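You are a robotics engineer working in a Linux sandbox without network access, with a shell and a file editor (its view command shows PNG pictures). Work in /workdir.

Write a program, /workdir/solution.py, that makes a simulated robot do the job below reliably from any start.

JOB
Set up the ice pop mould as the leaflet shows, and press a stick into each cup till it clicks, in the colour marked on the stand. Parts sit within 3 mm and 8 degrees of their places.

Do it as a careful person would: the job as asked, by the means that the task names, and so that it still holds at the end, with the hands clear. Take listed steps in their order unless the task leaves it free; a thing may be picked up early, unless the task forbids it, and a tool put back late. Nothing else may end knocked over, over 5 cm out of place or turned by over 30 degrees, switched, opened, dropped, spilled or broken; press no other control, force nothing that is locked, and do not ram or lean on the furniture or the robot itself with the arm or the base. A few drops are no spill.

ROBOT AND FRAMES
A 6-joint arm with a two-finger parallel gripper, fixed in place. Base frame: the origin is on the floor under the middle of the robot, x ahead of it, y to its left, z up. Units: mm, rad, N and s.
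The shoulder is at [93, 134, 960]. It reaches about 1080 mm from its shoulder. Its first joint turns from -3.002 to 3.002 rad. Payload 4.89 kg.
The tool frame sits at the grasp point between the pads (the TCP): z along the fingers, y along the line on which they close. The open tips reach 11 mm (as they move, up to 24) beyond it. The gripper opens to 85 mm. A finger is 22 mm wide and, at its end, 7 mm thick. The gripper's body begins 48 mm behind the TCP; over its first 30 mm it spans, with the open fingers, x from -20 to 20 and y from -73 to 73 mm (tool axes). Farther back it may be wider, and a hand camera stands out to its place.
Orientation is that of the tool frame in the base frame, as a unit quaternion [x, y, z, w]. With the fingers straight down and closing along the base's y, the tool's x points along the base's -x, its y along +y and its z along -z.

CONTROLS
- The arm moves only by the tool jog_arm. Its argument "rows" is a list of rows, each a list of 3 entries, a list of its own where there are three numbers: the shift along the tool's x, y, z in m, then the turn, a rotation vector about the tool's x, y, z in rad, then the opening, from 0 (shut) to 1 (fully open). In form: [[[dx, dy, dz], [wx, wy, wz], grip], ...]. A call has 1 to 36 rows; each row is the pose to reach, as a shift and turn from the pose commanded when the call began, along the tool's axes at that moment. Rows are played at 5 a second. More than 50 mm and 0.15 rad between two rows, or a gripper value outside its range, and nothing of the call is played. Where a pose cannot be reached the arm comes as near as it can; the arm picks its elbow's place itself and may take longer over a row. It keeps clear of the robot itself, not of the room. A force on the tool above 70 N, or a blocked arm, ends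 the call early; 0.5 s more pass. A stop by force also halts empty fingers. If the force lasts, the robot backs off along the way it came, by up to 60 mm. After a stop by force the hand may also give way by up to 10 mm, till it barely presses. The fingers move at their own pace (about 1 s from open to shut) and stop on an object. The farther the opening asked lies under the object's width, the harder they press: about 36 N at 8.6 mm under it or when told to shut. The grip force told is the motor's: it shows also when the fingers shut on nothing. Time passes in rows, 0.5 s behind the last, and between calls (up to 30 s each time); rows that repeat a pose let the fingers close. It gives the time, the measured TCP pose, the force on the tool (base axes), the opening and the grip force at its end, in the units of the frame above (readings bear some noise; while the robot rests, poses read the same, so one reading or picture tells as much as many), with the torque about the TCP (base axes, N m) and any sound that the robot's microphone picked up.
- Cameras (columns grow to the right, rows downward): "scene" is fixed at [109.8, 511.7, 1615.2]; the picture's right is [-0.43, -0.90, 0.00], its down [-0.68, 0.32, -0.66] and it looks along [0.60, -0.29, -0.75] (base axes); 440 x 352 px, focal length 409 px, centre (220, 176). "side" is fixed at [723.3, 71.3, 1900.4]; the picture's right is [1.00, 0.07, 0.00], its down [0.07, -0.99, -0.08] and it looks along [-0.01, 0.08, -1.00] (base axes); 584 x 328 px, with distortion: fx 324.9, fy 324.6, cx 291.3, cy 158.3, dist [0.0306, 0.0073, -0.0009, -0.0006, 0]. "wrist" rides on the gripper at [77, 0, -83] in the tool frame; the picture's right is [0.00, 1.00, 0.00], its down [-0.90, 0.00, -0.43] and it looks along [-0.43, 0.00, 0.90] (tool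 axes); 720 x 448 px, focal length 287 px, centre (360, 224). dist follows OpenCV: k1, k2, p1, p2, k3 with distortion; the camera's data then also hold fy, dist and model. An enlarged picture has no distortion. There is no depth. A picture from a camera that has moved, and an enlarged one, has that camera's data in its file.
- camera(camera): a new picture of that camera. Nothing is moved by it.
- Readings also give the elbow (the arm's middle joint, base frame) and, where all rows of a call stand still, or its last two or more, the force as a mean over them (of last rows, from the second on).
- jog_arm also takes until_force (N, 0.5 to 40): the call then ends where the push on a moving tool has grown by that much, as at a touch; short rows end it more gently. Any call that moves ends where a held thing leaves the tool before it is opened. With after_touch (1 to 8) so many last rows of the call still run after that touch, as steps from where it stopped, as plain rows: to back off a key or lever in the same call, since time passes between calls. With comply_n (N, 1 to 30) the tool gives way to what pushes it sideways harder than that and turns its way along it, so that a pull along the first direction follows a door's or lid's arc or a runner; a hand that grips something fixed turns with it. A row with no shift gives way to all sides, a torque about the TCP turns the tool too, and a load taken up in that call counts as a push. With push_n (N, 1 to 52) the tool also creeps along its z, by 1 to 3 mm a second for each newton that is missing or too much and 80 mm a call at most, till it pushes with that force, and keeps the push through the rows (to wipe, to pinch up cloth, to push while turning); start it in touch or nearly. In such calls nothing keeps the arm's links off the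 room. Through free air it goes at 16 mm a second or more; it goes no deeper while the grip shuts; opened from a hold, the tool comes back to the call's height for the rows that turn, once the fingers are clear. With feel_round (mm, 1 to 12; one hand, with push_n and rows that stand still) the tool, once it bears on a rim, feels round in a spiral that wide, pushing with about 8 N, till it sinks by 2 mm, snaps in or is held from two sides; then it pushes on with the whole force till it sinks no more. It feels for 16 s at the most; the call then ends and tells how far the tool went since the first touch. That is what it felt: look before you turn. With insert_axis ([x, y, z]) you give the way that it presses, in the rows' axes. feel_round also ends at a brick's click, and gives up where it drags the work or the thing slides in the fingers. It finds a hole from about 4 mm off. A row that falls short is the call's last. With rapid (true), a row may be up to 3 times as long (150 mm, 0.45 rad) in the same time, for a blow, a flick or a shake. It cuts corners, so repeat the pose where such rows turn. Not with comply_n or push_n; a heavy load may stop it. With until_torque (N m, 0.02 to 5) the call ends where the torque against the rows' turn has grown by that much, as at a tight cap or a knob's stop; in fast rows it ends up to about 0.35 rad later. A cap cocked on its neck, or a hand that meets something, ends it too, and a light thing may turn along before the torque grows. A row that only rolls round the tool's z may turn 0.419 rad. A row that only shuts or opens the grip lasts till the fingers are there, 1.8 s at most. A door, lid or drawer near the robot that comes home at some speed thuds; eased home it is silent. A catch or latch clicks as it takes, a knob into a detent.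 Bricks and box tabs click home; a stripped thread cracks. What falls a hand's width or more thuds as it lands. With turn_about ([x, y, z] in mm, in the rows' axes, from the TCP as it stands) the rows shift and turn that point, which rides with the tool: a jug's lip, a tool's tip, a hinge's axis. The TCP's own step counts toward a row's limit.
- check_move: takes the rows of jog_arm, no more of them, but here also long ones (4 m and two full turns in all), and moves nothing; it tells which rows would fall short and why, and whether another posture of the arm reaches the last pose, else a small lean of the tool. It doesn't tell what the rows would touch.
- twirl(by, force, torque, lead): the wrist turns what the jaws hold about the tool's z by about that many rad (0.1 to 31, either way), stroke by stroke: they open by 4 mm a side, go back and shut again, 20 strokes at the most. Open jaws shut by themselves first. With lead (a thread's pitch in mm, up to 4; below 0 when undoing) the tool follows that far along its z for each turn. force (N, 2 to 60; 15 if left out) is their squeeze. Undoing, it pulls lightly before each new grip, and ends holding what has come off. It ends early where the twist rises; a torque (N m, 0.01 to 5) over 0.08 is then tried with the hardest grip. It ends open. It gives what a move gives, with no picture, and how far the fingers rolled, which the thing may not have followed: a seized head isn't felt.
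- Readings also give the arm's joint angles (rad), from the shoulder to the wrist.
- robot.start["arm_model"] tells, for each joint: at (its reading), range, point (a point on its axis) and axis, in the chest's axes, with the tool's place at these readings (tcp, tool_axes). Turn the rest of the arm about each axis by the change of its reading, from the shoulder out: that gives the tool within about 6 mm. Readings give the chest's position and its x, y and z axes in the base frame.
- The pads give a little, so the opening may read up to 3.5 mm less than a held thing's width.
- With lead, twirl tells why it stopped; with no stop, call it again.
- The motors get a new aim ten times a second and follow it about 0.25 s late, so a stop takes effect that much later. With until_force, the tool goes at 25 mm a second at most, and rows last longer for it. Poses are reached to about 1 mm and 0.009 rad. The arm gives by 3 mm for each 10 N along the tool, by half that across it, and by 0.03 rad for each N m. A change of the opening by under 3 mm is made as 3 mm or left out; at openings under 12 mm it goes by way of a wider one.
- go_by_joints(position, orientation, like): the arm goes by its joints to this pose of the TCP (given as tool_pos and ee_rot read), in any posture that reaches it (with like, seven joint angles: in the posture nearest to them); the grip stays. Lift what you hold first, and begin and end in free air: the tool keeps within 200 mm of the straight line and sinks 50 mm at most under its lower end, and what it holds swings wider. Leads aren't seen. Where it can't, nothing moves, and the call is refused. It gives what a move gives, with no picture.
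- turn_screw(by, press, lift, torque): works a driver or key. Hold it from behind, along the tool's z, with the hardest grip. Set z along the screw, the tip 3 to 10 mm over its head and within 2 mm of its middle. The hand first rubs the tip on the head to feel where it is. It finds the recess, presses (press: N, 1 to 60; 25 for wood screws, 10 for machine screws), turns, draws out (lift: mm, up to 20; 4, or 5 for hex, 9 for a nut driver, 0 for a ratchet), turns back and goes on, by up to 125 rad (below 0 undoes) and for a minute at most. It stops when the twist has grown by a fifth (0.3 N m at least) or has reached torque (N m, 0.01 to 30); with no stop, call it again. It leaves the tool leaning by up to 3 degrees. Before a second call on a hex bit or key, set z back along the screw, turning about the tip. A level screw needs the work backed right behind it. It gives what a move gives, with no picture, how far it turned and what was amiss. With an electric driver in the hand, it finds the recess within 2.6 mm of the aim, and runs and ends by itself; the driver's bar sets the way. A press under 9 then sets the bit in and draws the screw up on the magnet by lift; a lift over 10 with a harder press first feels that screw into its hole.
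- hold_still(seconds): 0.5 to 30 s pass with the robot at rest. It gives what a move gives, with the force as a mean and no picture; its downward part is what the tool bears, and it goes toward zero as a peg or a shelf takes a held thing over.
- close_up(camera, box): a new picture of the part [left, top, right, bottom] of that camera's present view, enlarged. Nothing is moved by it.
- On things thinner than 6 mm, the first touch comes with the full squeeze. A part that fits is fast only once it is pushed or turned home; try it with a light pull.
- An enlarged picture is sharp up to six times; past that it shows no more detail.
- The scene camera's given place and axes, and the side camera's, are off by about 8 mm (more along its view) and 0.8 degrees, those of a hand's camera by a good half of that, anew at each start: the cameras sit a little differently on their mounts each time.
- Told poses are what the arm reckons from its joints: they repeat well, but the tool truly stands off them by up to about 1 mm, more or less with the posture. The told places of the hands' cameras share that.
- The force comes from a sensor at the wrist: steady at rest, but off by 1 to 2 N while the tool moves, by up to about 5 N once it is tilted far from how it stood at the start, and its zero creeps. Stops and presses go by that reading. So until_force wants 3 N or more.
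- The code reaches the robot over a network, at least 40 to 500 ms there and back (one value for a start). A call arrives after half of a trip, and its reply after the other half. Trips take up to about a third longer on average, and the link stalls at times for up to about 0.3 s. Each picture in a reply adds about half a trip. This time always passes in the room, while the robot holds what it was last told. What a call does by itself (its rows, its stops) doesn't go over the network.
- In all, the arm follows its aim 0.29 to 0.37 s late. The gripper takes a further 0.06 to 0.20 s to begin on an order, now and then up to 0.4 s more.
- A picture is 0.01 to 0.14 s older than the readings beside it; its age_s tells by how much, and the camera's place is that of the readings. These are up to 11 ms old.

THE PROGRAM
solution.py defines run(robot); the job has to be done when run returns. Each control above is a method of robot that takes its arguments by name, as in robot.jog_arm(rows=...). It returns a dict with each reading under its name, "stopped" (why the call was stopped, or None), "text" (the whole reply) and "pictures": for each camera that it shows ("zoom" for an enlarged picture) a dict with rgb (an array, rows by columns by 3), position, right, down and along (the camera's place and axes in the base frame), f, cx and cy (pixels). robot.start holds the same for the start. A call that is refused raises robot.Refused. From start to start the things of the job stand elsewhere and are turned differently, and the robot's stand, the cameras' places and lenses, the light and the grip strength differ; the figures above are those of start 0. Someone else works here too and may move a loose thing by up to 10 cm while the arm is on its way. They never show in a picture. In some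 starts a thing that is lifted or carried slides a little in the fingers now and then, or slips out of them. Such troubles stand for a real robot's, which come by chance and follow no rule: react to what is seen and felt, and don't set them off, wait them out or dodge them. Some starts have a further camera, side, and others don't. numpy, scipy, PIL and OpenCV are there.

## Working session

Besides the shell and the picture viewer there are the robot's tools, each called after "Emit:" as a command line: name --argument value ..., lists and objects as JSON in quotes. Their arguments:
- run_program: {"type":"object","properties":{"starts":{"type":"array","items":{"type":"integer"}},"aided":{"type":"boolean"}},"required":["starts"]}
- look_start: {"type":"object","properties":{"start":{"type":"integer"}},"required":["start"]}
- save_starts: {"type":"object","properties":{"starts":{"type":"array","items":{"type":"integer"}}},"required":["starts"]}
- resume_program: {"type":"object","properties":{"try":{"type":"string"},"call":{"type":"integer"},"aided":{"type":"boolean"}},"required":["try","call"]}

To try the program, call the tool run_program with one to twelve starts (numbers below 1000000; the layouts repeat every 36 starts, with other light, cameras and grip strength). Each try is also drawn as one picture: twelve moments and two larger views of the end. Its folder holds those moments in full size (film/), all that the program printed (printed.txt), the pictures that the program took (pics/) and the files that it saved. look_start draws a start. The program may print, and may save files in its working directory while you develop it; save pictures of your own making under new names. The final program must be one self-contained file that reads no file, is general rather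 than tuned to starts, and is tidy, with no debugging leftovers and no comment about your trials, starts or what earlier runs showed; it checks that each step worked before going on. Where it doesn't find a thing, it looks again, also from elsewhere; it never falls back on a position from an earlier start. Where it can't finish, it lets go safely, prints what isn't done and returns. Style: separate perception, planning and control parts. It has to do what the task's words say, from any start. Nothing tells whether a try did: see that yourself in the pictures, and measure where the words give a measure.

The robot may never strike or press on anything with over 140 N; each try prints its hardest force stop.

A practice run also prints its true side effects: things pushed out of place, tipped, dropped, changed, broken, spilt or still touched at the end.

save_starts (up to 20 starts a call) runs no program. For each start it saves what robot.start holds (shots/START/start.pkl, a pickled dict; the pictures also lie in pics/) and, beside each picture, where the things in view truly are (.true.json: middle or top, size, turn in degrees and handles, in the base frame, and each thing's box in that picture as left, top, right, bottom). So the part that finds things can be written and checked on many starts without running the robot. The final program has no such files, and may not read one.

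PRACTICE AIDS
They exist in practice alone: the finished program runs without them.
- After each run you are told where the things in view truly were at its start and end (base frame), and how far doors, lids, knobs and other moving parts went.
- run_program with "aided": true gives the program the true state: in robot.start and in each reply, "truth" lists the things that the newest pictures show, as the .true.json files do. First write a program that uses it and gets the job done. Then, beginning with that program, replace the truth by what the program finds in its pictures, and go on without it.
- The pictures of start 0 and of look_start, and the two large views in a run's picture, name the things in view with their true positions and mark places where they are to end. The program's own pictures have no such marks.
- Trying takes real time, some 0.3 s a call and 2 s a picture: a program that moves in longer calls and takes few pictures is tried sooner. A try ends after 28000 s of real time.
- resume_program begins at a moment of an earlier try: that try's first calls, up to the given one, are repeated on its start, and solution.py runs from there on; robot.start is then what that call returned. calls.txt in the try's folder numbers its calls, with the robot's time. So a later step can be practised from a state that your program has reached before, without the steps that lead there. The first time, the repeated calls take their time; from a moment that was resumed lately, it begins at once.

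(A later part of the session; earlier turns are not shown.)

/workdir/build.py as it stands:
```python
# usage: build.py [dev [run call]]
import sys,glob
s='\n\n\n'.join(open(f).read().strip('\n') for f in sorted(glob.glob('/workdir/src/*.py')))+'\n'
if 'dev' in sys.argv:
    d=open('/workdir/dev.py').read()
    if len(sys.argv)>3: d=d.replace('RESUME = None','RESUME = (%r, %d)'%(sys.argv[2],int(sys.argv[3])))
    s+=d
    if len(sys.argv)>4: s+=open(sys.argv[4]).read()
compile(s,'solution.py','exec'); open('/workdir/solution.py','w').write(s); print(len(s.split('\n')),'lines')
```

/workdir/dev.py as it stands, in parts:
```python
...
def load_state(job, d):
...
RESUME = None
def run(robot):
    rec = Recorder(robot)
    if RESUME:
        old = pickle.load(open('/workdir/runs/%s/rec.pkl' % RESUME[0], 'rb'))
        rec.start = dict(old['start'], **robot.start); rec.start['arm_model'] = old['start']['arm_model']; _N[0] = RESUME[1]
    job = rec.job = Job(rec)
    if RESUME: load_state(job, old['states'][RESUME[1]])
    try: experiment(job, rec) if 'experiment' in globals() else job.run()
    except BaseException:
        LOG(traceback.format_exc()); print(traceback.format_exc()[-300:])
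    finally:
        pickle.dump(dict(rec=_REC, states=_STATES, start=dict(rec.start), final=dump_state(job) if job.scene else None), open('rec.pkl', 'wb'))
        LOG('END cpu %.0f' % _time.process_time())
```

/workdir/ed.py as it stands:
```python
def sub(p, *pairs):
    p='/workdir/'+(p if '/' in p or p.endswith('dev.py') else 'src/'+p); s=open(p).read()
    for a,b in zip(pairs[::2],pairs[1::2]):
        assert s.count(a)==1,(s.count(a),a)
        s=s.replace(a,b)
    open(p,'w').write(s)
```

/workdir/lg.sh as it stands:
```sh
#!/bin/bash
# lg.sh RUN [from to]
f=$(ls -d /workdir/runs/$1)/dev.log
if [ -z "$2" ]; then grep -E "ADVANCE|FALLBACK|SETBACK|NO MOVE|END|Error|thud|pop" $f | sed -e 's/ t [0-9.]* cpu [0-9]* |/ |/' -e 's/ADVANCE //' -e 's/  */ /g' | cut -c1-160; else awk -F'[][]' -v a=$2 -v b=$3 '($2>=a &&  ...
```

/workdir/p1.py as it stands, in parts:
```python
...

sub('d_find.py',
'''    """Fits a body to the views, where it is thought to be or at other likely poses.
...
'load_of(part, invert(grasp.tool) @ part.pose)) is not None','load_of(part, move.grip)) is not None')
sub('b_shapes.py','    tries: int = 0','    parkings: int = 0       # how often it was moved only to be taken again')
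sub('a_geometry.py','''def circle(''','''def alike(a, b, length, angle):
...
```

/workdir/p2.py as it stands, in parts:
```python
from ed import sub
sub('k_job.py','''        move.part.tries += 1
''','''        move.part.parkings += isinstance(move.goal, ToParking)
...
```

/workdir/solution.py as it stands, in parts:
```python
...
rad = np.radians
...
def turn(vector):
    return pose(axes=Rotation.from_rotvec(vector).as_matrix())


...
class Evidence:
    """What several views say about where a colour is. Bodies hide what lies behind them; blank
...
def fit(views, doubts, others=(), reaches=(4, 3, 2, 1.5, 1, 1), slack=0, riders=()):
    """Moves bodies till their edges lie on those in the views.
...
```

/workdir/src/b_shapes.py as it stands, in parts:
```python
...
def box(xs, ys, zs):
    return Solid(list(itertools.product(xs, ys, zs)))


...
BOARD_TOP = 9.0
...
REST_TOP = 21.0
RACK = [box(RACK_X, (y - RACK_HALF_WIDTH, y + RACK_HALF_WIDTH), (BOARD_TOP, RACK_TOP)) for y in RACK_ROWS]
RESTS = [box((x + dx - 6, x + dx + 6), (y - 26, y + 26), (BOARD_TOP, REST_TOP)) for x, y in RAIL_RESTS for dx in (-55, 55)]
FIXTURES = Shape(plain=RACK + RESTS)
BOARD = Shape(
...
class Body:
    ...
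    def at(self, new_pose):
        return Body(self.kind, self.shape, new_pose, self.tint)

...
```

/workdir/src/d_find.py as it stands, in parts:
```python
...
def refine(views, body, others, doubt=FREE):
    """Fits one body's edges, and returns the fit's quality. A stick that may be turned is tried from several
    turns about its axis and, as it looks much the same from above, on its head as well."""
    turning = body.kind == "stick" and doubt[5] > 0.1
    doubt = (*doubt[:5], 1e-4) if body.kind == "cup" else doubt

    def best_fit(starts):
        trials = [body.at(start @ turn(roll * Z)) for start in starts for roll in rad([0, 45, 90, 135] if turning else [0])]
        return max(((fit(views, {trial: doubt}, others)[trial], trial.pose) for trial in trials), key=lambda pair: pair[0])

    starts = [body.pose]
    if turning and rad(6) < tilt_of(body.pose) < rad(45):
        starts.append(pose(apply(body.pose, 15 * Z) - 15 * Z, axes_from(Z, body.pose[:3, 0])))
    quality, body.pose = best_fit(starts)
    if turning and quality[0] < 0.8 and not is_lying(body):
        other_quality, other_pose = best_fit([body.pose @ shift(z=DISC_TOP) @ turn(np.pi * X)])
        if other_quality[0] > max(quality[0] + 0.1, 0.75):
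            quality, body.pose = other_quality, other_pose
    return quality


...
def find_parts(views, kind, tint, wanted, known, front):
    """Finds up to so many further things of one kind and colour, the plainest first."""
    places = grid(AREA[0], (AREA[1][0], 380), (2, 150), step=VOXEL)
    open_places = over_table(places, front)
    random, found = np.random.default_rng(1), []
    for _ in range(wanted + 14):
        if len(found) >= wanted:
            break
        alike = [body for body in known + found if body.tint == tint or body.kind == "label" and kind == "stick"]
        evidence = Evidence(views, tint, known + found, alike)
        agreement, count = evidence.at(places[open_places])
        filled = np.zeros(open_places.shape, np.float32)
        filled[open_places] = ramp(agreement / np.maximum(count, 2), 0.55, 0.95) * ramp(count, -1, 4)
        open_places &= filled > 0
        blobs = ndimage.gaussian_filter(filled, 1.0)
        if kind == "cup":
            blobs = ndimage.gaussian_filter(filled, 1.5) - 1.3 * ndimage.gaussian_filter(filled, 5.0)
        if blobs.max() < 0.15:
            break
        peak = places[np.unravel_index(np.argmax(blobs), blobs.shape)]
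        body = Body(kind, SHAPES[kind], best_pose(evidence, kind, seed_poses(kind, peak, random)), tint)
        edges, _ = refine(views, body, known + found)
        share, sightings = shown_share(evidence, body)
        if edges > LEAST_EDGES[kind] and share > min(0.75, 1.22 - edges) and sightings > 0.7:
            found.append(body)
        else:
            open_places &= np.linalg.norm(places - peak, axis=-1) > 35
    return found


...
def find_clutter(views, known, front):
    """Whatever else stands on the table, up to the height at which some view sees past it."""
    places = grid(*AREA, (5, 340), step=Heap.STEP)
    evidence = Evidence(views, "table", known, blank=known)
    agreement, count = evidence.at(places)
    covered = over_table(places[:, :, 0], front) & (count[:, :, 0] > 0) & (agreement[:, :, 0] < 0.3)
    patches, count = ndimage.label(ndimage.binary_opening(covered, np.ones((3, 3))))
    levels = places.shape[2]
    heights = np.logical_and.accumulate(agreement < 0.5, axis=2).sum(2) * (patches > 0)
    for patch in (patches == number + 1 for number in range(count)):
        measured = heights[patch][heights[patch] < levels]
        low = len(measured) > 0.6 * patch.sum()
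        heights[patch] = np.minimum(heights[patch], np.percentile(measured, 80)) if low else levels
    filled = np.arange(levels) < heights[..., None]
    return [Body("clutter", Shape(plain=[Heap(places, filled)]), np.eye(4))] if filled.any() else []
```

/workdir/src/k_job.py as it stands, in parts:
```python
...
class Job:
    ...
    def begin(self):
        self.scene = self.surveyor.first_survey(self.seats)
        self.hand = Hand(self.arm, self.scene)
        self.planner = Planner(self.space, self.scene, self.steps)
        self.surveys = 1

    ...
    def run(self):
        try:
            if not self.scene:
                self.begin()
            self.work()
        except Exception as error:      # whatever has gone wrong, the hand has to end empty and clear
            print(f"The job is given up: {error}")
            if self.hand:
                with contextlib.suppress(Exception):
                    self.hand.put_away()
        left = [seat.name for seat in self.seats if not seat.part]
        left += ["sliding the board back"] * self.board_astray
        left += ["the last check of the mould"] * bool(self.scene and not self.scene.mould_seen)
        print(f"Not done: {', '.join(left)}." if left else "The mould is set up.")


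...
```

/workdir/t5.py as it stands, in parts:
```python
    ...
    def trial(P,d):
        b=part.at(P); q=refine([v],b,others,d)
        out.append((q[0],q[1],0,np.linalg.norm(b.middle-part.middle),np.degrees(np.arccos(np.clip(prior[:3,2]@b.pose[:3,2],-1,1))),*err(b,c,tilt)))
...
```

```bash
cd /workdir && cp -r src src_bak4 && cat > /tmp/e.py <<'EOF'
from ed import sub
sub('b_shapes.py',
"""RESTS = [box((x + dx - 6, x + dx + 6), (y - 26, y + 26), (BOARD_TOP, REST_TOP)) for x, y in RAIL_RESTS for dx in (-55, 55)]""",
"""RESTS = [box((x + dx - 6, x + dx + 6), (y - 26, y + 26), (BOARD_TOP, REST_TOP))
         for x, y in RAIL_RESTS for dx in (-55, 55)]""")
sub('d_find.py',
"""    doubt = (*doubt[:5], 1e-4) if body.kind == "cup" else doubt

    def best_fit(starts):
        trials = [body.at(start @ turn(roll * Z)) for start in starts for roll in rad([0, 45, 90, 135] if turning else [0])]
        return max(((fit(views, {trial: doubt}, others)[trial], trial.pose) for trial in trials), key=lambda pair: pair[0])
""",
"""    rolls = rad([0, 45, 90, 135] if turning else [0])
    doubt = (*doubt[:5], 1e-4) if body.kind == "cup" else doubt

    def best_fit(starts):
        trials = [body.at(start @ turn(roll * Z)) for start in starts for roll in rolls]
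        fits = [(fit(views, {trial: doubt}, others)[trial], trial.pose) for trial in trials]
        return max(fits, key=lambda pair: pair[0])
""",
"""        alike = [body for body in known + found if body.tint == tint or body.kind == "label" and kind == "stick"]
        evidence = Evidence(views, tint, known + found, alike)""",
"""        tinted = [body for body in known + found if body.tint == tint or body.kind == "label" and kind == "stick"]
        evidence = Evidence(views, tint, known + found, tinted)""",
"""    patches, count = ndimage.label(ndimage.binary_opening(covered, np.ones((3, 3))))""",
"""    patches, patch_count = ndimage.label(ndimage.binary_opening(covered, np.ones((3, 3))))""",
"""for number in range(count)):
        measured""", """for number in range(patch_count)):
        measured""")
sub('k_job.py',
"""            if not self.scene:
                self.begin()
""", """            self.begin()
""")
sub('dev.py', """    if RESUME: load_state(job, old['states'][RESUME[1]])""", """    if RESUME: load_state(job, old['states'][RESUME[1]]); job.begin = lambda: None""")
EOF
PYTHONPATH=/workdir python3 /tmp/e.py && python3 build.py && awk 'length>120 {print FILENAME": "FNR": "length}' solution.py
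cat > /tmp/unused.py <<'EOF'
import ast,re,collections
src=open('/workdir/solution.py').read(); t=ast.parse(src)
defs=set()
for n in ast.walk(t):
    if isinstance(n,(ast.FunctionDef,ast.ClassDef)): defs.add(n.name)
    if isinstance(n,ast.Name) and isinstance(n.ctx,ast.Store): defs.add(n.id)
    if isinstance(n,ast.Attribute) and isinstance(n.ctx,ast.Store): defs.add(n.attr)
    if isinstance(n,ast.arg): defs.add(n.arg)
loads=collections.Counter()
for n in ast.walk(t):
    if isinstance(n,ast.Name) and isinstance(n.ctx,ast.Load): loads[n.id]+=1
    if isinstance(n,ast.Attribute) and isinstance(n.ctx,ast.Load): loads[n.attr]+=1
print('never read:',sorted(d for d in defs if not loads[d]))
for f in ast.walk(t):
    if isinstance(f,ast.FunctionDef):
        st={n.id for n in ast.walk(f) if isinstance(n,ast.Name) and isinstance(n.ctx,ast.Store)}|{a.arg for a in f.args.args}
        ld={n.id for n in ast.walk(f) if isinstance(n,ast.Name) and isinstance(n.ctx,ast.Load)}
        u=st-ld-{'_','self'}
        if u: print(f.name,u)
import builtins
known=defs|set(dir(builtins))|{'np','cv2','ndimage','ConvexHull','Rotation','contextlib','dataclasses','functools','itertools'}
print('undefined:',{n.id for n in ast.walk(t) if isinstance(n,ast.Name) and n.id not in known})
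EOF
python3 /tmp/unused.py; grep -nE "open\(|pickle|truth|start [0-9]|trial[s]? showed|debug" solution.py
```

```text
2447 lines
never read: ['_', '__init__']
rail_holds {'part'}
rack_holds {'board'}
places {'grip'}
suits {'width', 'slant'}
undefined: {'setback'}
```

```bash
cd /workdir && python3 build.py dev
```

```text
2559 lines
```

Emit:
run_program --starts '[108,109,110,111,112,113,114,115,116,117,118,119]' --aided false

```text
start 108: the program ran to its end; ended at 940 s after 369 calls; force stops 0; side effects: none; picture: runs/030_start108/film.png
truly, at the start (base frame, mm): blue rail middle [655.0, 464.0, 766.0], turned -45.0 degrees; blue rail middle [973.0, 146.0, 766.0], turned -45.0 degrees; mould cup middle [529.0, 569.0, 781.0], turned -155.0 degrees; mould cup middle [440.0, 391.0, 781.0], turned -31.0 degrees; mould cup middle [542.0, 260.0, 781.0], turned 57.0 degrees; mould cup middle [514.0, 332.0, 781.0], turned 67.0 degrees; mould cup middle [563.0, 405.0, 790.0], turned 180.0 degrees; mould cup middle [629.0, 195.0, 781.0], turned 18.0 degrees; red pop stick middle [1008.0, -37.0, 758.0], turned 29.0 degrees; yellow pop stick middle [785.0, 22.0, 763.0], turned -101.0 degrees; green pop stick middle [955.0, 13.0, 802.0], turned -128.0 degrees; red pop stick middle [969.0, -91.0, 763.0], turned -71.0 degrees; yellow pop stick middle [884.0, 127.0, 804.0], turned -45.0 degrees; green pop stick middle [898.0, 64.0, 799.0], turned 147.0 degrees; folded orange t-shirt middle [251.0, 693.0, 771.0], turned -44.0 degrees; folded orange t-shirt middle [248.0, 694.0, 750.0], turned -46.0 degrees
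truly, at the end (base frame, mm): blue rail middle [766.0, 256.0, 828.0], turned -45.0 degrees; blue rail middle [720.0, 211.0, 828.0], turned 135.0 degrees; mould cup middle [760.0, 170.0, 804.0], turned 156.0 degrees; mould cup middle [681.0, 250.0, 804.0], turned -69.0 degrees; mould cup middle [721.0, 210.0, 804.0], turned 20.0 degrees; mould cup middle [805.0, 216.0, 804.0], turned 54.0 degrees; mould cup middle [765.0, 256.0, 804.0], turned 145.0 degrees; mould cup middle [725.0, 296.0, 804.0], turned -13.0 degrees; red pop stick middle [681.0, 250.0, 834.0], turned -45.0 degrees; yellow pop stick middle [721.0, 210.0, 834.0], turned -45.0 degrees; green pop stick middle [761.0, 170.0, 833.0], turned -45.0 degrees; red pop stick middle [725.0, 296.0, 833.0], turned -45.0 degrees; yellow pop stick middle [765.0, 256.0, 833.0], turned -45.0 degrees; green pop stick middle [805.0, 216.0, 834.0], turned 135.0 degrees; folded orange t-shirt middle [251.0, 693.0, 771.0], turned -44.0 degrees; folded orange t-shirt middle [248.0, 694.0, 750.0], turned -46.0 degrees
The mould is set up.

start 109: the program ran to its end; ended at 989 s after 393 calls; force stops 0; side effects: none; picture: runs/030_start109/film.png
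truly, at the start (base frame, mm): blue rail middle [655.0, 393.0, 766.0], turned -45.0 degrees; blue rail middle [973.0, 75.0, 766.0], turned -45.0 degrees; mould cup middle [511.0, 315.0, 790.0], turned -99.0 degrees; mould cup middle [482.0, 228.0, 781.0], turned 173.0 degrees; mould cup middle [850.0, 216.0, 790.0], turned -10.0 degrees; mould cup middle [478.0, 407.0, 781.0], turned -141.0 degrees; mould cup middle [600.0, 336.0, 790.0], turned -166.0 degrees; mould cup middle [772.0, 277.0, 790.0], turned 118.0 degrees; red pop stick middle [949.0, 198.0, 763.0], turned 7.0 degrees; yellow pop stick middle [737.0, -7.0, 762.0], turned -133.0 degrees; green pop stick middle [893.0, -133.0, 763.0], turned 144.0 degrees; red pop stick middle [960.0, -70.0, 799.0], turned -100.0 degrees; yellow pop stick middle [783.0, -60.0, 763.0], turned -103.0 degrees; green pop stick middle [1038.0, 127.0, 764.0], turned 0.0 degrees; mould stand middle [742.0, 163.0, 794.0], turned -45.0 degrees; mould board middle [767.0, 187.0, 775.0], turned -45.0 degrees
truly, at the end (base frame, mm): blue rail middle [766.0, 185.0, 828.0], turned -45.0 degrees; blue rail middle [720.0, 140.0, 828.0], turned 135.0 degrees; mould cup middle [681.0, 180.0, 804.0], turned -102.0 degrees; mould cup middle [759.0, 101.0, 804.0], turned 153.0 degrees; mould cup middle [805.0, 146.0, 804.0], turned 15.0 degrees; mould cup middle [721.0, 140.0, 804.0], turned 171.0 degrees; mould cup middle [766.0, 186.0, 804.0], turned -168.0 degrees; mould cup middle [727.0, 225.0, 804.0], turned 114.0 degrees; red pop stick middle [681.0, 180.0, 834.0], turned 134.0 degrees; yellow pop stick middle [720.0, 140.0, 834.0], turned -45.0 degrees; green pop stick middle [805.0, 145.0, 834.0], turned -45.0 degrees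; red pop stick middle [728.0, 224.0, 833.0], turned -45.0 degrees; yellow pop stick middle [766.0, 186.0, 834.0], turned -45.0 degrees; green pop stick middle [760.0, 100.0, 833.0], turned 135.0 degrees; mould stand middle [743.0, 163.0, 794.0], turned -45.0 degrees
The mould is set up.

start 110: the program ran to its end; ended at 1107 s after 423 calls; force stops 0; side effects: none; picture: runs/030_start110/film.png
truly, at the start (base frame, mm): blue rail middle [725.0, 322.0, 766.0], turned -45.0 degrees; blue rail middle [1044.0, 4.0, 766.0], turned -45.0 degrees; mould cup middle [538.0, 358.0, 756.0], turned -126.0 degrees; mould cup middle [489.0, 303.0, 781.0], turned -40.0 degrees; mould cup middle [694.0, 62.0, 781.0], turned -129.0 degrees; mould cup middle [562.0, 197.0, 781.0], turned -152.0 degrees; mould cup middle [661.0, 279.0, 790.0], turned -45.0 degrees; mould cup middle [892.0, 257.0, 781.0], turned 26.0 degrees; red pop stick middle [1017.0, -235.0, 763.0], turned 171.0 degrees; yellow pop stick middle [740.0, -5.0, 763.0], turned 104.0 degrees; green pop stick middle [1122.0, 51.0, 763.0], turned -2.0 degrees; red pop stick middle [1076.0, -159.0, 763.0], turned 54.0 degrees; yellow pop stick middle [955.0, -14.0, 804.0], turned -45.0 degrees; green pop stick middle [953.0, -163.0, 763.0], turned 145.0 degrees; mould stand middle [813.0, 92.0, 794.0], turned -45.0 degrees
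truly, at the end (base frame, mm): blue rail middle [835.0, 115.0, 828.0], turned -45.0 degrees; blue rail middle [790.0, 70.0, 828.0], turned -45.0 degrees; mould cup middle [828.0, 30.0, 804.0], turned 61.0 degrees; mould cup middle [751.0, 111.0, 804.0], turned -33.0 degrees; mould cup middle [796.0, 154.0, 804.0], turned -149.0 degrees; mould cup middle [874.0, 75.0, 804.0], turned -149.0 degrees; mould cup middle [835.0, 116.0, 804.0], turned -30.0 degrees; mould cup middle [790.0, 71.0, 804.0], turned -95.0 degrees; red pop stick middle [796.0, 155.0, 834.0], turned 135.0 degrees; yellow pop stick middle [789.0, 71.0, 834.0], turned 135.0 degrees; green pop stick middle [874.0, 75.0, 834.0], turned -45.0 degrees; red pop stick middle [750.0, 111.0, 834.0], turned 136.0 degrees; yellow pop stick middle [836.0, 115.0, 834.0], turned -45.0 degrees; green pop stick middle [827.0, 30.0, 834.0], turned 135.0 degrees
The mould is set up.

start 111: the program ran to its end; ended at 1032 s after 422 calls; force stops 0; side effects: none; picture: runs/030_start111/film.png
truly, at the start (base frame, mm): blue rail middle [619.0, 429.0, 766.0], turned -45.0 degrees; blue rail middle [938.0, 110.0, 766.0], turned -45.0 degrees; mould cup middle [368.0, 368.0, 781.0], turned 88.0 degrees; mould cup middle [528.0, 371.0, 790.0], turned 146.0 degrees; mould cup middle [555.0, 178.0, 781.0], turned -77.0 degrees; mould cup middle [423.0, 437.0, 781.0], turned -144.0 degrees; mould cup middle [495.0, 533.0, 781.0], turned 53.0 degrees; mould cup middle [684.0, 506.0, 781.0], turned -164.0 degrees; red pop stick middle [1007.0, -36.0, 763.0], turned -139.0 degrees; yellow pop stick middle [644.0, 75.0, 763.0], turned -19.0 degrees; green pop stick middle [888.0, -118.0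, 763.0], turned -54.0 degrees; red pop stick middle [938.0, -88.0, 762.0], turned 161.0 degrees; yellow pop stick middle [748.0, 7.0, 763.0], turned -16.0 degrees; green pop stick middle [838.0, -54.0, 763.0], turned 141.0 degrees; folded orange t-shirt middle [216.0, 658.0, 771.0], turned -44.0 degrees; folded orange t-shirt middle [213.0, 659.0, 750.0], turned -46.0 degrees
truly, at the end (base frame, mm): blue rail middle [730.0, 221.0, 828.0], turned -45.0 degrees; blue rail middle [685.0, 175.0, 828.0], turned -45.0 degrees; mould cup middle [644.0, 215.0, 804.0], turned 140.0 degrees; mould cup middle [690.0, 260.0, 804.0], turned 113.0 degrees; mould cup middle [731.0, 221.0, 804.0], turned -111.0 degrees; mould cup middle [770.0, 181.0, 804.0], turned 96.0 degrees; mould cup middle [684.0, 176.0, 804.0], turned 7.0 degrees; mould cup middle [725.0, 135.0, 804.0], turned -179.0 degrees; red pop stick middle [690.0, 260.0, 834.0], turned -45.0 degrees; yellow pop stick middle [731.0, 220.0, 834.0], turned -45.0 degrees; green pop stick middle [770.0, 181.0, 834.0], turned 135.0 degrees; red pop stick middle [645.0, 214.0, 835.0], turned -45.0 degrees; yellow pop stick middle [684.0, 175.0, 835.0], turned -44.0 degrees; green pop stick middle [725.0, 134.0, 833.0], turned -45.0 degrees; mould stand middle [707.0, 198.0, 794.0], turned -45.0 degrees; orange t-shirt middle [486.0, 742.0, 777.0], its own corners (two of the hem, then the upper outer ends) [[430.0, 687.0, 742.0], [474.0, 746.0, 741.0], [587.0, 711.0, 741.0], [390.0, 763.0, 741.0]], the middle of its top edge [555.0, 792.0, 745.0], 19% lying open
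The mould is set up.

start 112: the program ran to its end; ended at 1214 s after 443 calls; force stops 0; side effects: none; picture: runs/030_start112/film.png
truly, at the start (base frame, mm): blue rail middle [584.0, 393.0, 766.0], turned -45.0 degrees; blue rail middle [902.0, 75.0, 766.0], turned -45.0 degrees; mould cup middle [520.0, 376.0, 790.0], turned -124.0 degrees; mould cup middle [412.0, 460.0, 781.0], turned 6.0 degrees; mould cup middle [520.0, 132.0, 781.0], turned -64.0 degrees; mould cup middle [383.0, 276.0, 781.0], turned -52.0 degrees; mould cup middle [327.0, 340.0, 781.0], turned 171.0 degrees; mould cup middle [558.0, 270.0, 790.0], turned -55.0 degrees; red pop stick middle [859.0, 11.0, 804.0], turned -45.0 degrees; yellow pop stick middle [719.0, -29.0, 763.0], turned 118.0 degrees; green pop stick middle [967.0, -75.0, 763.0], turned -103.0 degrees; red pop stick middle [916.0, -216.0, 763.0], turned 82.0 degrees; yellow pop stick middle [632.0, 24.0, 763.0], turned -11.0 degrees; green pop stick middle [777.0, -126.0, 763.0], turned 135.0 degrees; mould stand middle [672.0, 163.0, 794.0], turned -45.0 degrees; mould board middle [696.0, 188.0, 775.0], turned -45.0 degrees
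truly, at the end (base frame, mm): blue rail middle [695.0, 185.0, 828.0], turned -45.0 degrees; blue rail middle [648.0, 140.0, 828.0], turned 135.0 degrees; mould cup middle [695.0, 184.0, 804.0], turned -144.0 degrees; mould cup middle [688.0, 100.0, 804.0], turned -44.0 degrees; mould cup middle [735.0, 144.0, 804.0], turned -102.0 degrees; mould cup middle [647.0, 140.0, 804.0], turned -51.0 degrees; mould cup middle [608.0, 179.0, 804.0], turned 63.0 degrees; mould cup middle [655.0, 225.0, 804.0], turned -71.0 degrees; red pop stick middle [656.0, 224.0, 834.0], turned -44.0 degrees; yellow pop stick middle [696.0, 184.0, 833.0], turned -45.0 degrees; green pop stick middle [734.0, 145.0, 833.0], turned 135.0 degrees; red pop stick middle [610.0, 179.0, 834.0], turned 136.0 degrees; yellow pop stick middle [648.0, 139.0, 833.0], turned 135.0 degrees; green pop stick middle [689.0, 99.0, 834.0], turned -45.0 degrees; mould stand middle [672.0, 163.0, 794.0], turned -45.0 degrees
front middle stick: a stick did not come up
front middle stick: the stick is not seen in the fingers
The mould is set up.

start 113: the program ran to its end; ended at 1005 s after 400 calls; force stops 0; side effects: none; picture: runs/030_start113/film.png
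truly, at the start (base frame, mm): blue rail middle [584.0, 393.0, 766.0], turned -45.0 degrees; blue rail middle [902.0, 75.0, 766.0], turned -45.0 degrees; mould cup middle [356.0, 424.0, 781.0], turned 108.0 degrees; mould cup middle [457.0, 331.0, 790.0], turned 0.0 degrees; mould cup middle [469.0, 165.0, 781.0], turned -115.0 degrees; mould cup middle [470.0, 400.0, 790.0], turned -45.0 degrees; mould cup middle [444.0, 470.0, 781.0], turned 147.0 degrees; mould cup middle [757.0, 226.0, 790.0], turned -61.0 degrees; red pop stick middle [946.0, 125.0, 763.0], turned 90.0 degrees; yellow pop stick middle [724.0, -76.0, 763.0], turned -140.0 degrees; green pop stick middle [901.0, -135.0, 763.0], turned -109.0 degrees; red pop stick middle [950.0, -84.0, 762.0], turned 35.0 degrees; yellow pop stick middle [813.0, 57.0, 804.0], turned -45.0 degrees; green pop stick middle [780.0, -158.0, 763.0], turned -93.0 degrees; orange t-shirt middle [451.0, 707.0, 777.0], its own corners (two of the hem, then the upper outer ends) [[394.0, 651.0, 742.0], [438.0, 711.0, 741.0], [552.0, 675.0, 741.0], [355.0, 727.0, 741.0]], the middle of its top edge [520.0, 757.0, 745.0], 19% lying open; folded orange t-shirt middle [181.0, 622.0, 771.0], turned -44.0 degrees
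truly, at the end (base frame, mm): blue rail middle [695.0, 185.0, 828.0], turned -45.0 degrees; blue rail middle [650.0, 140.0, 828.0], turned -45.0 degrees; mould cup middle [650.0, 140.0, 804.0], turned 33.0 degrees; mould cup middle [695.0, 185.0, 804.0], turned -3.0 degrees; mould cup middle [610.0, 179.0, 804.0], turned -94.0 degrees; mould cup middle [735.0, 145.0, 804.0], turned -47.0 degrees; mould cup middle [690.0, 100.0, 804.0], turned 137.0 degrees; mould cup middle [656.0, 224.0, 804.0], turned 24.0 degrees; red pop stick middle [656.0, 223.0, 834.0], turned -45.0 degrees; yellow pop stick middle [651.0, 139.0, 834.0], turned -45.0 degrees; green pop stick middle [691.0, 99.0, 833.0], turned -45.0 degrees; red pop stick middle [610.0, 179.0, 834.0], turned -45.0 degrees; yellow pop stick middle [696.0, 185.0, 834.0], turned -45.0 degrees; green pop stick middle [736.0, 144.0, 833.0], turned -46.0 degrees; mould board middle [697.0, 187.0, 775.0], turned -45.0 degrees; mould stand middle [672.0, 163.0, 794.0], turned -45.0 degrees
front right cup: the move was cut short
The mould is set up.

start 114: the program ran to its end; ended at 1465 s after 498 calls; force stops 0; side effects: none; picture: runs/030_start114/film.png
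truly, at the start (base frame, mm): blue rail middle [690.0, 429.0, 766.0], turned -45.0 degrees; blue rail middle [1008.0, 111.0, 766.0], turned -45.0 degrees; mould cup middle [446.0, 373.0, 781.0], turned 151.0 degrees; mould cup middle [577.0, 441.0, 790.0], turned 7.0 degrees; mould cup middle [660.0, 309.0, 790.0], turned 26.0 degrees; mould cup middle [520.0, 487.0, 781.0], turned -153.0 degrees; mould cup middle [509.0, 274.0, 781.0], turned -141.0 degrees; mould cup middle [893.0, 261.0, 790.0], turned -21.0 degrees; red pop stick middle [926.0, -87.0, 763.0], turned -75.0 degrees; yellow pop stick middle [736.0, 109.0, 760.0], turned 35.0 degrees; green pop stick middle [1027.0, -105.0, 764.0], turned -79.0 degrees; red pop stick middle [1036.0, 181.0, 763.0], turned 171.0 degrees; yellow pop stick middle [919.0, 92.0, 804.0], turned -45.0 degrees; green pop stick middle [860.0, -24.0, 763.0], turned 121.0 degrees; folded orange t-shirt middle [287.0, 658.0, 771.0], turned -44.0 degrees; folded orange t-shirt middle [283.0, 659.0, 750.0], turned -46.0 degrees
truly, at the end (base frame, mm): blue rail middle [800.0, 220.0, 828.0], turned -45.0 degrees; blue rail middle [755.0, 176.0, 828.0], turned -45.0 degrees; mould cup middle [714.0, 215.0, 804.0], turned -176.0 degrees; mould cup middle [840.0, 180.0, 804.0], turned -58.0 degrees; mould cup middle [760.0, 260.0, 804.0], turned 113.0 degrees; mould cup middle [755.0, 175.0, 804.0], turned 129.0 degrees; mould cup middle [799.0, 220.0, 804.0], turned 166.0 degrees; mould cup middle [794.0, 136.0, 804.0], turned -79.0 degrees; red pop stick middle [760.0, 259.0, 834.0], turned -45.0 degrees; yellow pop stick middle [754.0, 175.0, 834.0], turned 135.0 degrees; green pop stick middle [794.0, 135.0, 833.0],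 turned 135.0 degrees; red pop stick middle [714.0, 215.0, 833.0], turned -45.0 degrees; yellow pop stick middle [800.0, 220.0, 834.0], turned -45.0 degrees; green pop stick middle [840.0, 180.0, 833.0], turned 136.0 degrees
back rail: the move was cut short
front left cup: the move was cut short
The mould is set up.

start 115: the program ran to its end; ended at 925 s after 359 calls; force stops 0; side effects: none; picture: runs/030_start115/film.png
truly, at the start (base frame, mm): blue rail middle [655.0, 393.0, 766.0], turned -45.0 degrees; blue rail middle [973.0, 75.0, 766.0], turned -45.0 degrees; mould cup middle [503.0, 442.0, 781.0], turned 47.0 degrees; mould cup middle [471.0, 280.0, 781.0], turned 80.0 degrees; mould cup middle [625.0, 115.0, 781.0], turned -179.0 degrees; mould cup middle [406.0, 382.0, 781.0], turned 152.0 degrees; mould cup middle [500.0, 366.0, 790.0], turned 125.0 degrees; mould cup middle [938.0, 218.0, 781.0], turned 2.0 degrees; red pop stick middle [814.0, -81.0, 763.0], turned -52.0 degrees; yellow pop stick middle [753.0, -32.0, 762.0], turned -86.0 degrees; green pop stick middle [1144.0, -37.0, 762.0], turned 104.0 degrees; red pop stick middle [910.0, -155.0, 763.0], turned -76.0 degrees; yellow pop stick middle [884.0, 57.0, 804.0], turned -45.0 degrees; green pop stick middle [930.0, -24.0, 804.0], turned 116.0 degrees; folded orange t-shirt middle [252.0, 622.0, 771.0], turned -44.0 degrees; folded orange t-shirt middle [248.0, 623.0, 750.0], turned -46.0 degrees
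truly, at the end (base frame, mm): blue rail middle [765.0, 185.0, 828.0], turned -45.0 degrees; blue rail middle [720.0, 140.0, 828.0], turned -45.0 degrees; mould cup middle [805.0, 145.0, 804.0], turned 11.0 degrees; mould cup middle [725.0, 225.0, 804.0], turned 35.0 degrees; mould cup middle [758.0, 100.0, 804.0], turned 142.0 degrees; mould cup middle [679.0, 179.0, 804.0], turned 132.0 degrees; mould cup middle [764.0, 184.0, 804.0], turned 135.0 degrees; mould cup middle [719.0, 139.0, 804.0], turned -43.0 degrees; red pop stick middle [724.0, 225.0, 834.0], turned 135.0 degrees; yellow pop stick middle [719.0, 139.0, 834.0], turned -45.0 degrees; green pop stick middle [759.0, 99.0, 833.0], turned -45.0 degrees; red pop stick middle [679.0, 179.0, 834.0], turned 135.0 degrees; yellow pop stick middle [764.0, 184.0, 834.0], turned -45.0 degrees; green pop stick middle [805.0, 146.0, 834.0], turned 135.0 degrees; mould board middle [767.0, 188.0, 775.0], turned -45.0 degrees; mould stand middle [742.0, 163.0, 794.0], turned -45.0 degrees
The mould is set up.

start 116: the program ran to its end; ended at 1048 s after 419 calls; force stops 0; side effects: none; picture: runs/030_start116/film.png
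truly, at the start (base frame, mm): blue rail middle [690.0, 358.0, 766.0], turned -45.0 degrees; blue rail middle [1008.0, 40.0, 766.0], turned -45.0 degrees; mould cup middle [515.0, 247.0, 781.0], turned -65.0 degrees; mould cup middle [473.0, 356.0, 781.0], turned 110.0 degrees; mould cup middle [849.0, 327.0, 781.0], turned 126.0 degrees; mould cup middle [564.0, 389.0, 790.0], turned 145.0 degrees; mould cup middle [626.0, 315.0, 790.0], turned -45.0 degrees; mould cup middle [603.0, 101.0, 781.0], turned -2.0 degrees; red pop stick middle [870.0, -113.0, 763.0], turned 178.0 degrees; yellow pop stick middle [707.0, 50.0, 763.0], turned -75.0 degrees; green pop stick middle [987.0, -94.0, 799.0], turned -89.0 degrees; red pop stick middle [1056.0, -126.0, 763.0], turned -99.0 degrees; yellow pop stick middle [761.0, -48.0, 763.0], turned 166.0 degrees; green pop stick middle [988.0, -199.0, 763.0], turned -112.0 degrees; folded orange t-shirt middle [287.0, 587.0, 771.0], turned -44.0 degrees
truly, at the end (base frame, mm): blue rail middle [800.0, 150.0, 828.0], turned -45.0 degrees; blue rail middle [755.0, 105.0, 828.0], turned -45.0 degrees; mould cup middle [801.0, 150.0, 804.0], turned 164.0 degrees; mould cup middle [717.0, 145.0, 804.0], turned 60.0 degrees; mould cup middle [755.0, 105.0, 804.0], turned 150.0 degrees; mould cup middle [839.0, 110.0, 804.0], turned 92.0 degrees; mould cup middle [761.0, 190.0, 804.0], turned -41.0 degrees; mould cup middle [795.0, 66.0, 804.0], turned -106.0 degrees; red pop stick middle [760.0, 190.0, 833.0], turned 134.0 degrees; yellow pop stick middle [800.0, 151.0, 833.0], turned 135.0 degrees; green pop stick middle [839.0, 110.0, 833.0], turned -44.0 degrees; red pop stick middle [716.0, 145.0, 833.0], turned 135.0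 degrees; yellow pop stick middle [756.0, 105.0, 833.0], turned -45.0 degrees; green pop stick middle [794.0, 66.0, 835.0], turned 135.0 degrees; folded orange t-shirt middle [287.0, 587.0, 771.0], turned -44.0 degrees; folded orange t-shirt middle [284.0, 588.0, 750.0], turned -46.0 degrees
The mould is set up.

start 117: the program ran to its end; ended at 1542 s after 532 calls; force stops 0; side effects: none; picture: runs/030_start117/film.png
truly, at the start (base frame, mm): blue rail middle [725.0, 252.0, 766.0], turned -45.0 degrees; blue rail middle [1044.0, -66.0, 766.0], turned -45.0 degrees; mould cup middle [523.0, 183.0, 781.0], turned -130.0 degrees; mould cup middle [593.0, 337.0, 781.0], turned -176.0 degrees; mould cup middle [590.0, 59.0, 781.0], turned -135.0 degrees; mould cup middle [612.0, 181.0, 790.0], turned -69.0 degrees; mould cup middle [474.0, 253.0, 781.0], turned 159.0 degrees; mould cup middle [872.0, 194.0, 781.0], turned -59.0 degrees; red pop stick middle [1058.0, -219.0, 763.0], turned -28.0 degrees; yellow pop stick middle [862.0, -189.0, 762.0], turned 3.0 degrees; green pop stick middle [1056.0, 29.0, 763.0], turned 144.0 degrees; red pop stick middle [979.0, -314.0, 763.0], turned -11.0 degrees; yellow pop stick middle [729.0, -71.0, 763.0], turned -44.0 degrees; green pop stick middle [898.0, -236.0, 763.0], turned 75.0 degrees; folded orange t-shirt middle [322.0, 481.0, 771.0], turned -44.0 degrees; folded orange t-shirt middle [319.0, 482.0, 750.0], turned -46.0 degrees
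truly, at the end (base frame, mm): blue rail middle [836.0, 46.0, 828.0], turned -45.0 degrees; blue rail middle [791.0, 2.0, 828.0], turned -45.0 degrees; mould cup middle [791.0, 3.0, 804.0], turned -85.0 degrees; mould cup middle [751.0, 42.0, 804.0], turned 138.0 degrees; mould cup middle [796.0, 85.0, 804.0], turned 138.0 degrees; mould cup middle [836.0, 46.0, 804.0], turned -118.0 degrees; mould cup middle [831.0, -37.0, 804.0], turned 74.0 degrees; mould cup middle [877.0, 7.0, 804.0], turned -17.0 degrees; red pop stick middle [750.0, 43.0, 833.0], turned 135.0 degrees; yellow pop stick middle [791.0, 2.0, 835.0], turned -44.0 degrees; green pop stick middle [877.0, 7.0, 833.0], turned -44.0 degrees; red pop stick middle [795.0, 86.0, 835.0], turned 135.0 degrees; yellow pop stick middle [835.0, 47.0, 833.0], turned 137.0 degrees; green pop stick middle [830.0, -37.0, 835.0], turned 136.0 degrees; mould board middle [838.0, 49.0, 775.0], turned -45.0 degrees; mould stand middle [813.0, 24.0, 794.0], turned -45.0 degrees
The mould is set up.

start 118: the program ran to its end; ended at 1113 s after 434 calls; force stops 0; side effects: none; picture: runs/030_start118/film.png
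truly, at the start (base frame, mm): blue rail middle [655.0, 252.0, 766.0], turned -45.0 degrees; blue rail middle [973.0, -66.0, 766.0], turned -45.0 degrees; mould cup middle [533.0, 339.0, 781.0], turned -151.0 degrees; mould cup middle [460.0, 160.0, 781.0], turned 151.0 degrees; mould cup middle [842.0, 169.0, 781.0], turned -39.0 degrees; mould cup middle [413.0, 231.0, 781.0], turned 148.0 degrees; mould cup middle [560.0, 248.0, 790.0], turned 49.0 degrees; mould cup middle [737.0, 263.0, 781.0], turned 111.0 degrees; red pop stick middle [936.0, -290.0, 763.0], turned 38.0 degrees; yellow pop stick middle [785.0, -159.0, 763.0], turned -58.0 degrees; green pop stick middle [978.0, -234.0, 770.0], turned 125.0 degrees; red pop stick middle [942.0, 69.0, 763.0], turned -16.0 degrees; yellow pop stick middle [859.0, -109.0, 799.0], turned 141.0 degrees; green pop stick middle [854.0, -261.0, 763.0], turned -18.0 degrees
truly, at the end (base frame, mm): blue rail middle [765.0, 44.0, 828.0], turned -45.0 degrees; blue rail middle [721.0, -1.0, 828.0], turned 135.0 degrees; mould cup middle [806.0, 4.0, 804.0], turned 71.0 degrees; mould cup middle [721.0, 0.0, 804.0], turned 94.0 degrees; mould cup middle [761.0, -41.0, 804.0], turned -113.0 degrees; mould cup middle [681.0, 38.0, 804.0], turned 58.0 degrees; mould cup middle [766.0, 44.0, 804.0], turned 54.0 degrees; mould cup middle [725.0, 84.0, 804.0], turned 86.0 degrees; red pop stick middle [681.0, 38.0, 834.0], turned 135.0 degrees; yellow pop stick middle [721.0, -1.0, 835.0], turned 135.0 degrees; green pop stick middle [761.0, -41.0, 833.0], turned 135.0 degrees; red pop stick middle [726.0, 84.0, 834.0], turned 135.0 degrees; yellow pop stick middle [767.0, 44.0, 834.0], turned 135.0 degrees; green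 pop stick middle [805.0, 4.0, 834.0], turned 135.0 degrees; mould board middle [767.0, 46.0, 775.0], turned -45.0 degrees; mould stand middle [742.0, 21.0, 794.0], turned -45.0 degrees
back right cup: the move was cut short
The mould is set up.

start 119: the program ran to its end; ended at 1485 s after 523 calls; force stops 0; side effects: none; picture: runs/030_start119/film.png
truly, at the start (base frame, mm): blue rail middle [655.0, 252.0, 766.0], turned -45.0 degrees; blue rail middle [973.0, -66.0, 766.0], turned -45.0 degrees; mould cup middle [514.0, 175.0, 790.0], turned 16.0 degrees; mould cup middle [536.0, 257.0, 790.0], turned -51.0 degrees; mould cup middle [490.0, 77.0, 781.0], turned -104.0 degrees; mould cup middle [435.0, 139.0, 781.0], turned 70.0 degrees; mould cup middle [436.0, 263.0, 781.0], turned 98.0 degrees; mould cup middle [790.0, 136.0, 790.0], turned -9.0 degrees; red pop stick middle [858.0, -264.0, 763.0], turned 155.0 degrees; yellow pop stick middle [787.0, -202.0, 763.0], turned -21.0 degrees; green pop stick middle [925.0, -300.0, 763.0], turned 2.0 degrees; red pop stick middle [993.0, -268.0, 764.0], turned -81.0 degrees; yellow pop stick middle [711.0, -128.0, 763.0], turned 64.0 degrees; green pop stick middle [881.0, -180.0, 804.0], turned -45.0 degrees; mould stand middle [742.0, 21.0, 794.0], turned -45.0 degrees
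truly, at the end (base frame, mm): blue rail middle [765.0, 43.0, 828.0], turned -45.0 degrees; blue rail middle [719.0, -1.0, 828.0], turned 135.0 degrees; mould cup middle [765.0, 44.0, 804.0], turned -83.0 degrees; mould cup middle [804.0, 4.0, 804.0], turned -100.0 degrees; mould cup middle [679.0, 39.0, 804.0], turned -125.0 degrees; mould cup middle [758.0, -41.0, 804.0], turned 165.0 degrees; mould cup middle [719.0, -1.0, 804.0], turned -15.0 degrees; mould cup middle [727.0, 82.0, 804.0], turned -27.0 degrees; red pop stick middle [726.0, 82.0, 834.0], turned 135.0 degrees; yellow pop stick middle [719.0, -1.0, 833.0], turned -45.0 degrees; green pop stick middle [759.0, -41.0, 834.0], turned -45.0 degrees; red pop stick middle [680.0, 39.0, 833.0], turned 135.0 degrees; yellow pop stick middle [765.0, 43.0, 834.0], turned 135.0 degrees; green pop stick middle [805.0, 4.0, 834.0], turned -45.0 degrees; mould board middle [767.0, 46.0, 775.0], turned -45.0 degrees; mould stand middle [743.0, 21.0, 794.0], turned -45.0 degrees
back rail: the move was cut short
front right cup: a cup did not come up
front middle stick: the move was cut short
The mould is set up.
```

```bash
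cd /workdir && for s in $(seq 108 119); do d=runs/030_start$s; echo "$s clicks: $(grep -ci 'click' $d/dev.log) pops: $(grep -ci 'pop' $d/dev.log) thuds: $(grep -ci thud $d/dev.log) seated: $(grep -c SEATED $d/dev.log) adv: $(grep -c ADVANCE $d/dev.log) $(tail -1 $d/dev.log)"; done; ls runs/030_start117; ./lg.sh 030_start117
```

```text
108 clicks: 0 pops: 0 thuds: 0 seated: 14 adv: 18 [369] END cpu 145
109 clicks: 0 pops: 0 thuds: 0 seated: 14 adv: 20 [393] END cpu 127
110 clicks: 0 pops: 0 thuds: 0 seated: 14 adv: 22 [423] END cpu 146
111 clicks: 0 pops: 0 thuds: 0 seated: 14 adv: 22 [422] END cpu 183
112 clicks: 0 pops: 0 thuds: 0 seated: 14 adv: 22 [443] END cpu 176
113 clicks: 0 pops: 0 thuds: 0 seated: 14 adv: 20 [400] END cpu 149
114 clicks: 0 pops: 0 thuds: 0 seated: 14 adv: 25 [498] END cpu 204
115 clicks: 0 pops: 0 thuds: 0 seated: 14 adv: 16 [359] END cpu 163
116 clicks: 0 pops: 0 thuds: 0 seated: 14 adv: 20 [419] END cpu 155
117 clicks: 0 pops: 0 thuds: 0 seated: 14 adv: 27 [532] END cpu 401
118 clicks: 0 pops: 0 thuds: 0 seated: 14 adv: 23 [434] END cpu 189
119 clicks: 0 pops: 0 thuds: 1 seated: 14 adv: 26 [523] END cpu 207
calls.txt
dev.log
film
film.png
pics
printed.txt
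rec.pkl
solution.py
[25] back rail | rail blue [-225.4 101.7 26.2] yaw 0.0 tilt 0.2 head -78 -> ToSeat cost 0.4+0.6 w 44/58 slant 0 lean 0/0
[41] front rail | rail blue [225.3 101.8 26.1] yaw -0.1 tilt 0.7 head -92 -> ToSeat cost 6.9+3.5 w 44/58 slant 11 lean 11/10
[57] back left cup | cup white [-184.1 -130.9 0.8] yaw -84.6 tilt 0.2 head 98 -> ToSeat cost 0.4+2.1 w 39/54 slant 0 lean 0/0
[73] back middle cup | cup white [-255. -28.6 9.6] yaw 64.1 tilt 0.1 head 157 -> ToSeat cost 0.4+2.2 w 39/54 slant 0 lean 0/0
[89] back right cup | cup white [-80.9 164.4 0.7] yaw 160.0 tilt 0.2 head -167 -> ToSeat cost 0.5+2.1 w 39/54 slant 0 lean 0/0
[105] front left cup | cup white [-379.4 67.7 0.3] yaw 151.2 tilt 0.2 head -33 -> ToSeat cost 0.4+2.1 w 39/54 slant 0 lean 0/0
[121] front middle cup | cup white [-320. -90.7 0.7] yaw 127.7 tilt 0.2 head 141 -> ToSeat cost 0.4+2.2 w 39/54 slant 0 lean 0/0
[137] front right cup | cup white [-404. -76. 0.1] yaw 40.0 tilt 0.4 head 121 -> ToSeat cost 0.4+2.2 w 39/54 slant 0 lean 0/0
[175] back left stick | stick red [ 364.1 -113.4 19.4] yaw 42.8 tilt 107.5 head 33 -> ToParking stem cost 3.1+3.4 w 6/24 slant 128 lean 24/21
[193] back left stick | stick red [-400. 25.2 17.3] yaw 148.9 tilt 106.7 head 150 -> ToSeat loosely cost 3.5+2.6 w 12/40 slant 68 lean 39/68
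[209] back left stick | stick red [-56.7 32.4 105.5] yaw -101.9 tilt 2.3 head 101 -> ToSeat in place cost 0.4+0.8 w 12/26 slant 0 lean 2/0
[219] back middle stick | stick yellow [ 17.2 -124.5 20. ] yaw -172.4 tilt 107.1 head 1 -> ToParking cost 1.0+2.2 w 17/40 slant 97 lean 18/10
[235] back middle stick | stick yellow [-399.7 26.4 18. ] yaw 177.0 tilt 106.9 head -0 -> ToSeat loosely cost 3.3+2.2 w 12/40 slant 60 lean 47/60
[251] back middle stick | stick yellow [ 0.9 39.8 105.8] yaw 87.8 tilt 4.1 head 98 -> ToSeat in place cost 0.4+0.8 w 12/26 slant 0 lean 4/0
[263] back right stick | stick green [154.8 176.4 20.3] yaw 18.5 tilt 107.0 head -171 -> ToParking cost 2.0+2.6 w 13/40 slant 82 lean 24/25
[279] back right stick | stick green [-320. 225.9 18.4] yaw 61.0 tilt 107.3 head -119 -> ToSeat loosely cost 4.2+2.2 w 12/40 slant 60 lean 47/60
[295] back right stick | stick green [ 57. 31.2 110. ] yaw 105.2 tilt 1.0 head -21 -> ToSeat in place cost 0.3+1.4 w 12/26 slant 0 lean 1/0
[307] front middle stick | stick yellow [ 178. -104.6 20.3] yaw 45.7 tilt 103.1 head 120 -> ToParking stem cost 2.8+2.6 w 10/24 slant 105 lean 29/2
[324] front middle stick | stick yellow [-400.5 68.4 17.9] yaw 91.2 tilt 109.1 head -179 -> ToSeat loosely cost 4.8+2.5 w 22/40 slant 67 lean 42/68
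[341] front middle stick | stick yellow [ 0.5 -31.1 105.6] yaw -29.0 tilt 2.6 head 161 -> ToSeat in place cost 0.4+0.6 w 12/26 slant 0 lean 3/0
[351] front right stick | stick green [ 237. -111.4 19.5] yaw 119.9 tilt 106.0 head 120 -> ToParking stem cost 2.7+2.8 w 5/24 slant 105 lean 14/2
[367] front right stick | stick green [-400.4 65.9 17.4] yaw 178.2 tilt 107.0 head 180 -> ToSeat loosely cost 3.4+2.6 w 12/40 slant 68 lean 40/67
[384] front right stick | stick green [ 56. -32.2 105.1] yaw -104.7 tilt 3.4 head 81 -> ToSeat in place cost 0.4+0.8 w 12/26 slant 0 lean 3/0
[394] NO MOVE
[413] NO MOVE
[413] SLIDE [-48. 0.1 0. ] hold (190, 25.5, 71.0) lean 10 op 54
[445] front left stick | stick red [354.2 7.8 19.6] yaw 16.7 tilt 107.2 head 17 -> ToParking stem cost 4.1+3.3 w 7/24 slant 128 lean 33/21
[461] front left stick | stick red [-327.6 224.4 16.9] yaw -31.7 tilt 106.8 head -30 -> ToSeat cost 3.7+2.4 w 12/40 slant 60 lean 47/60
[502] SLIDE [46.2 0.5 0. ] hold (190, 25.5, 71.0) lean 10 op 54
[532] END cpu 401
```

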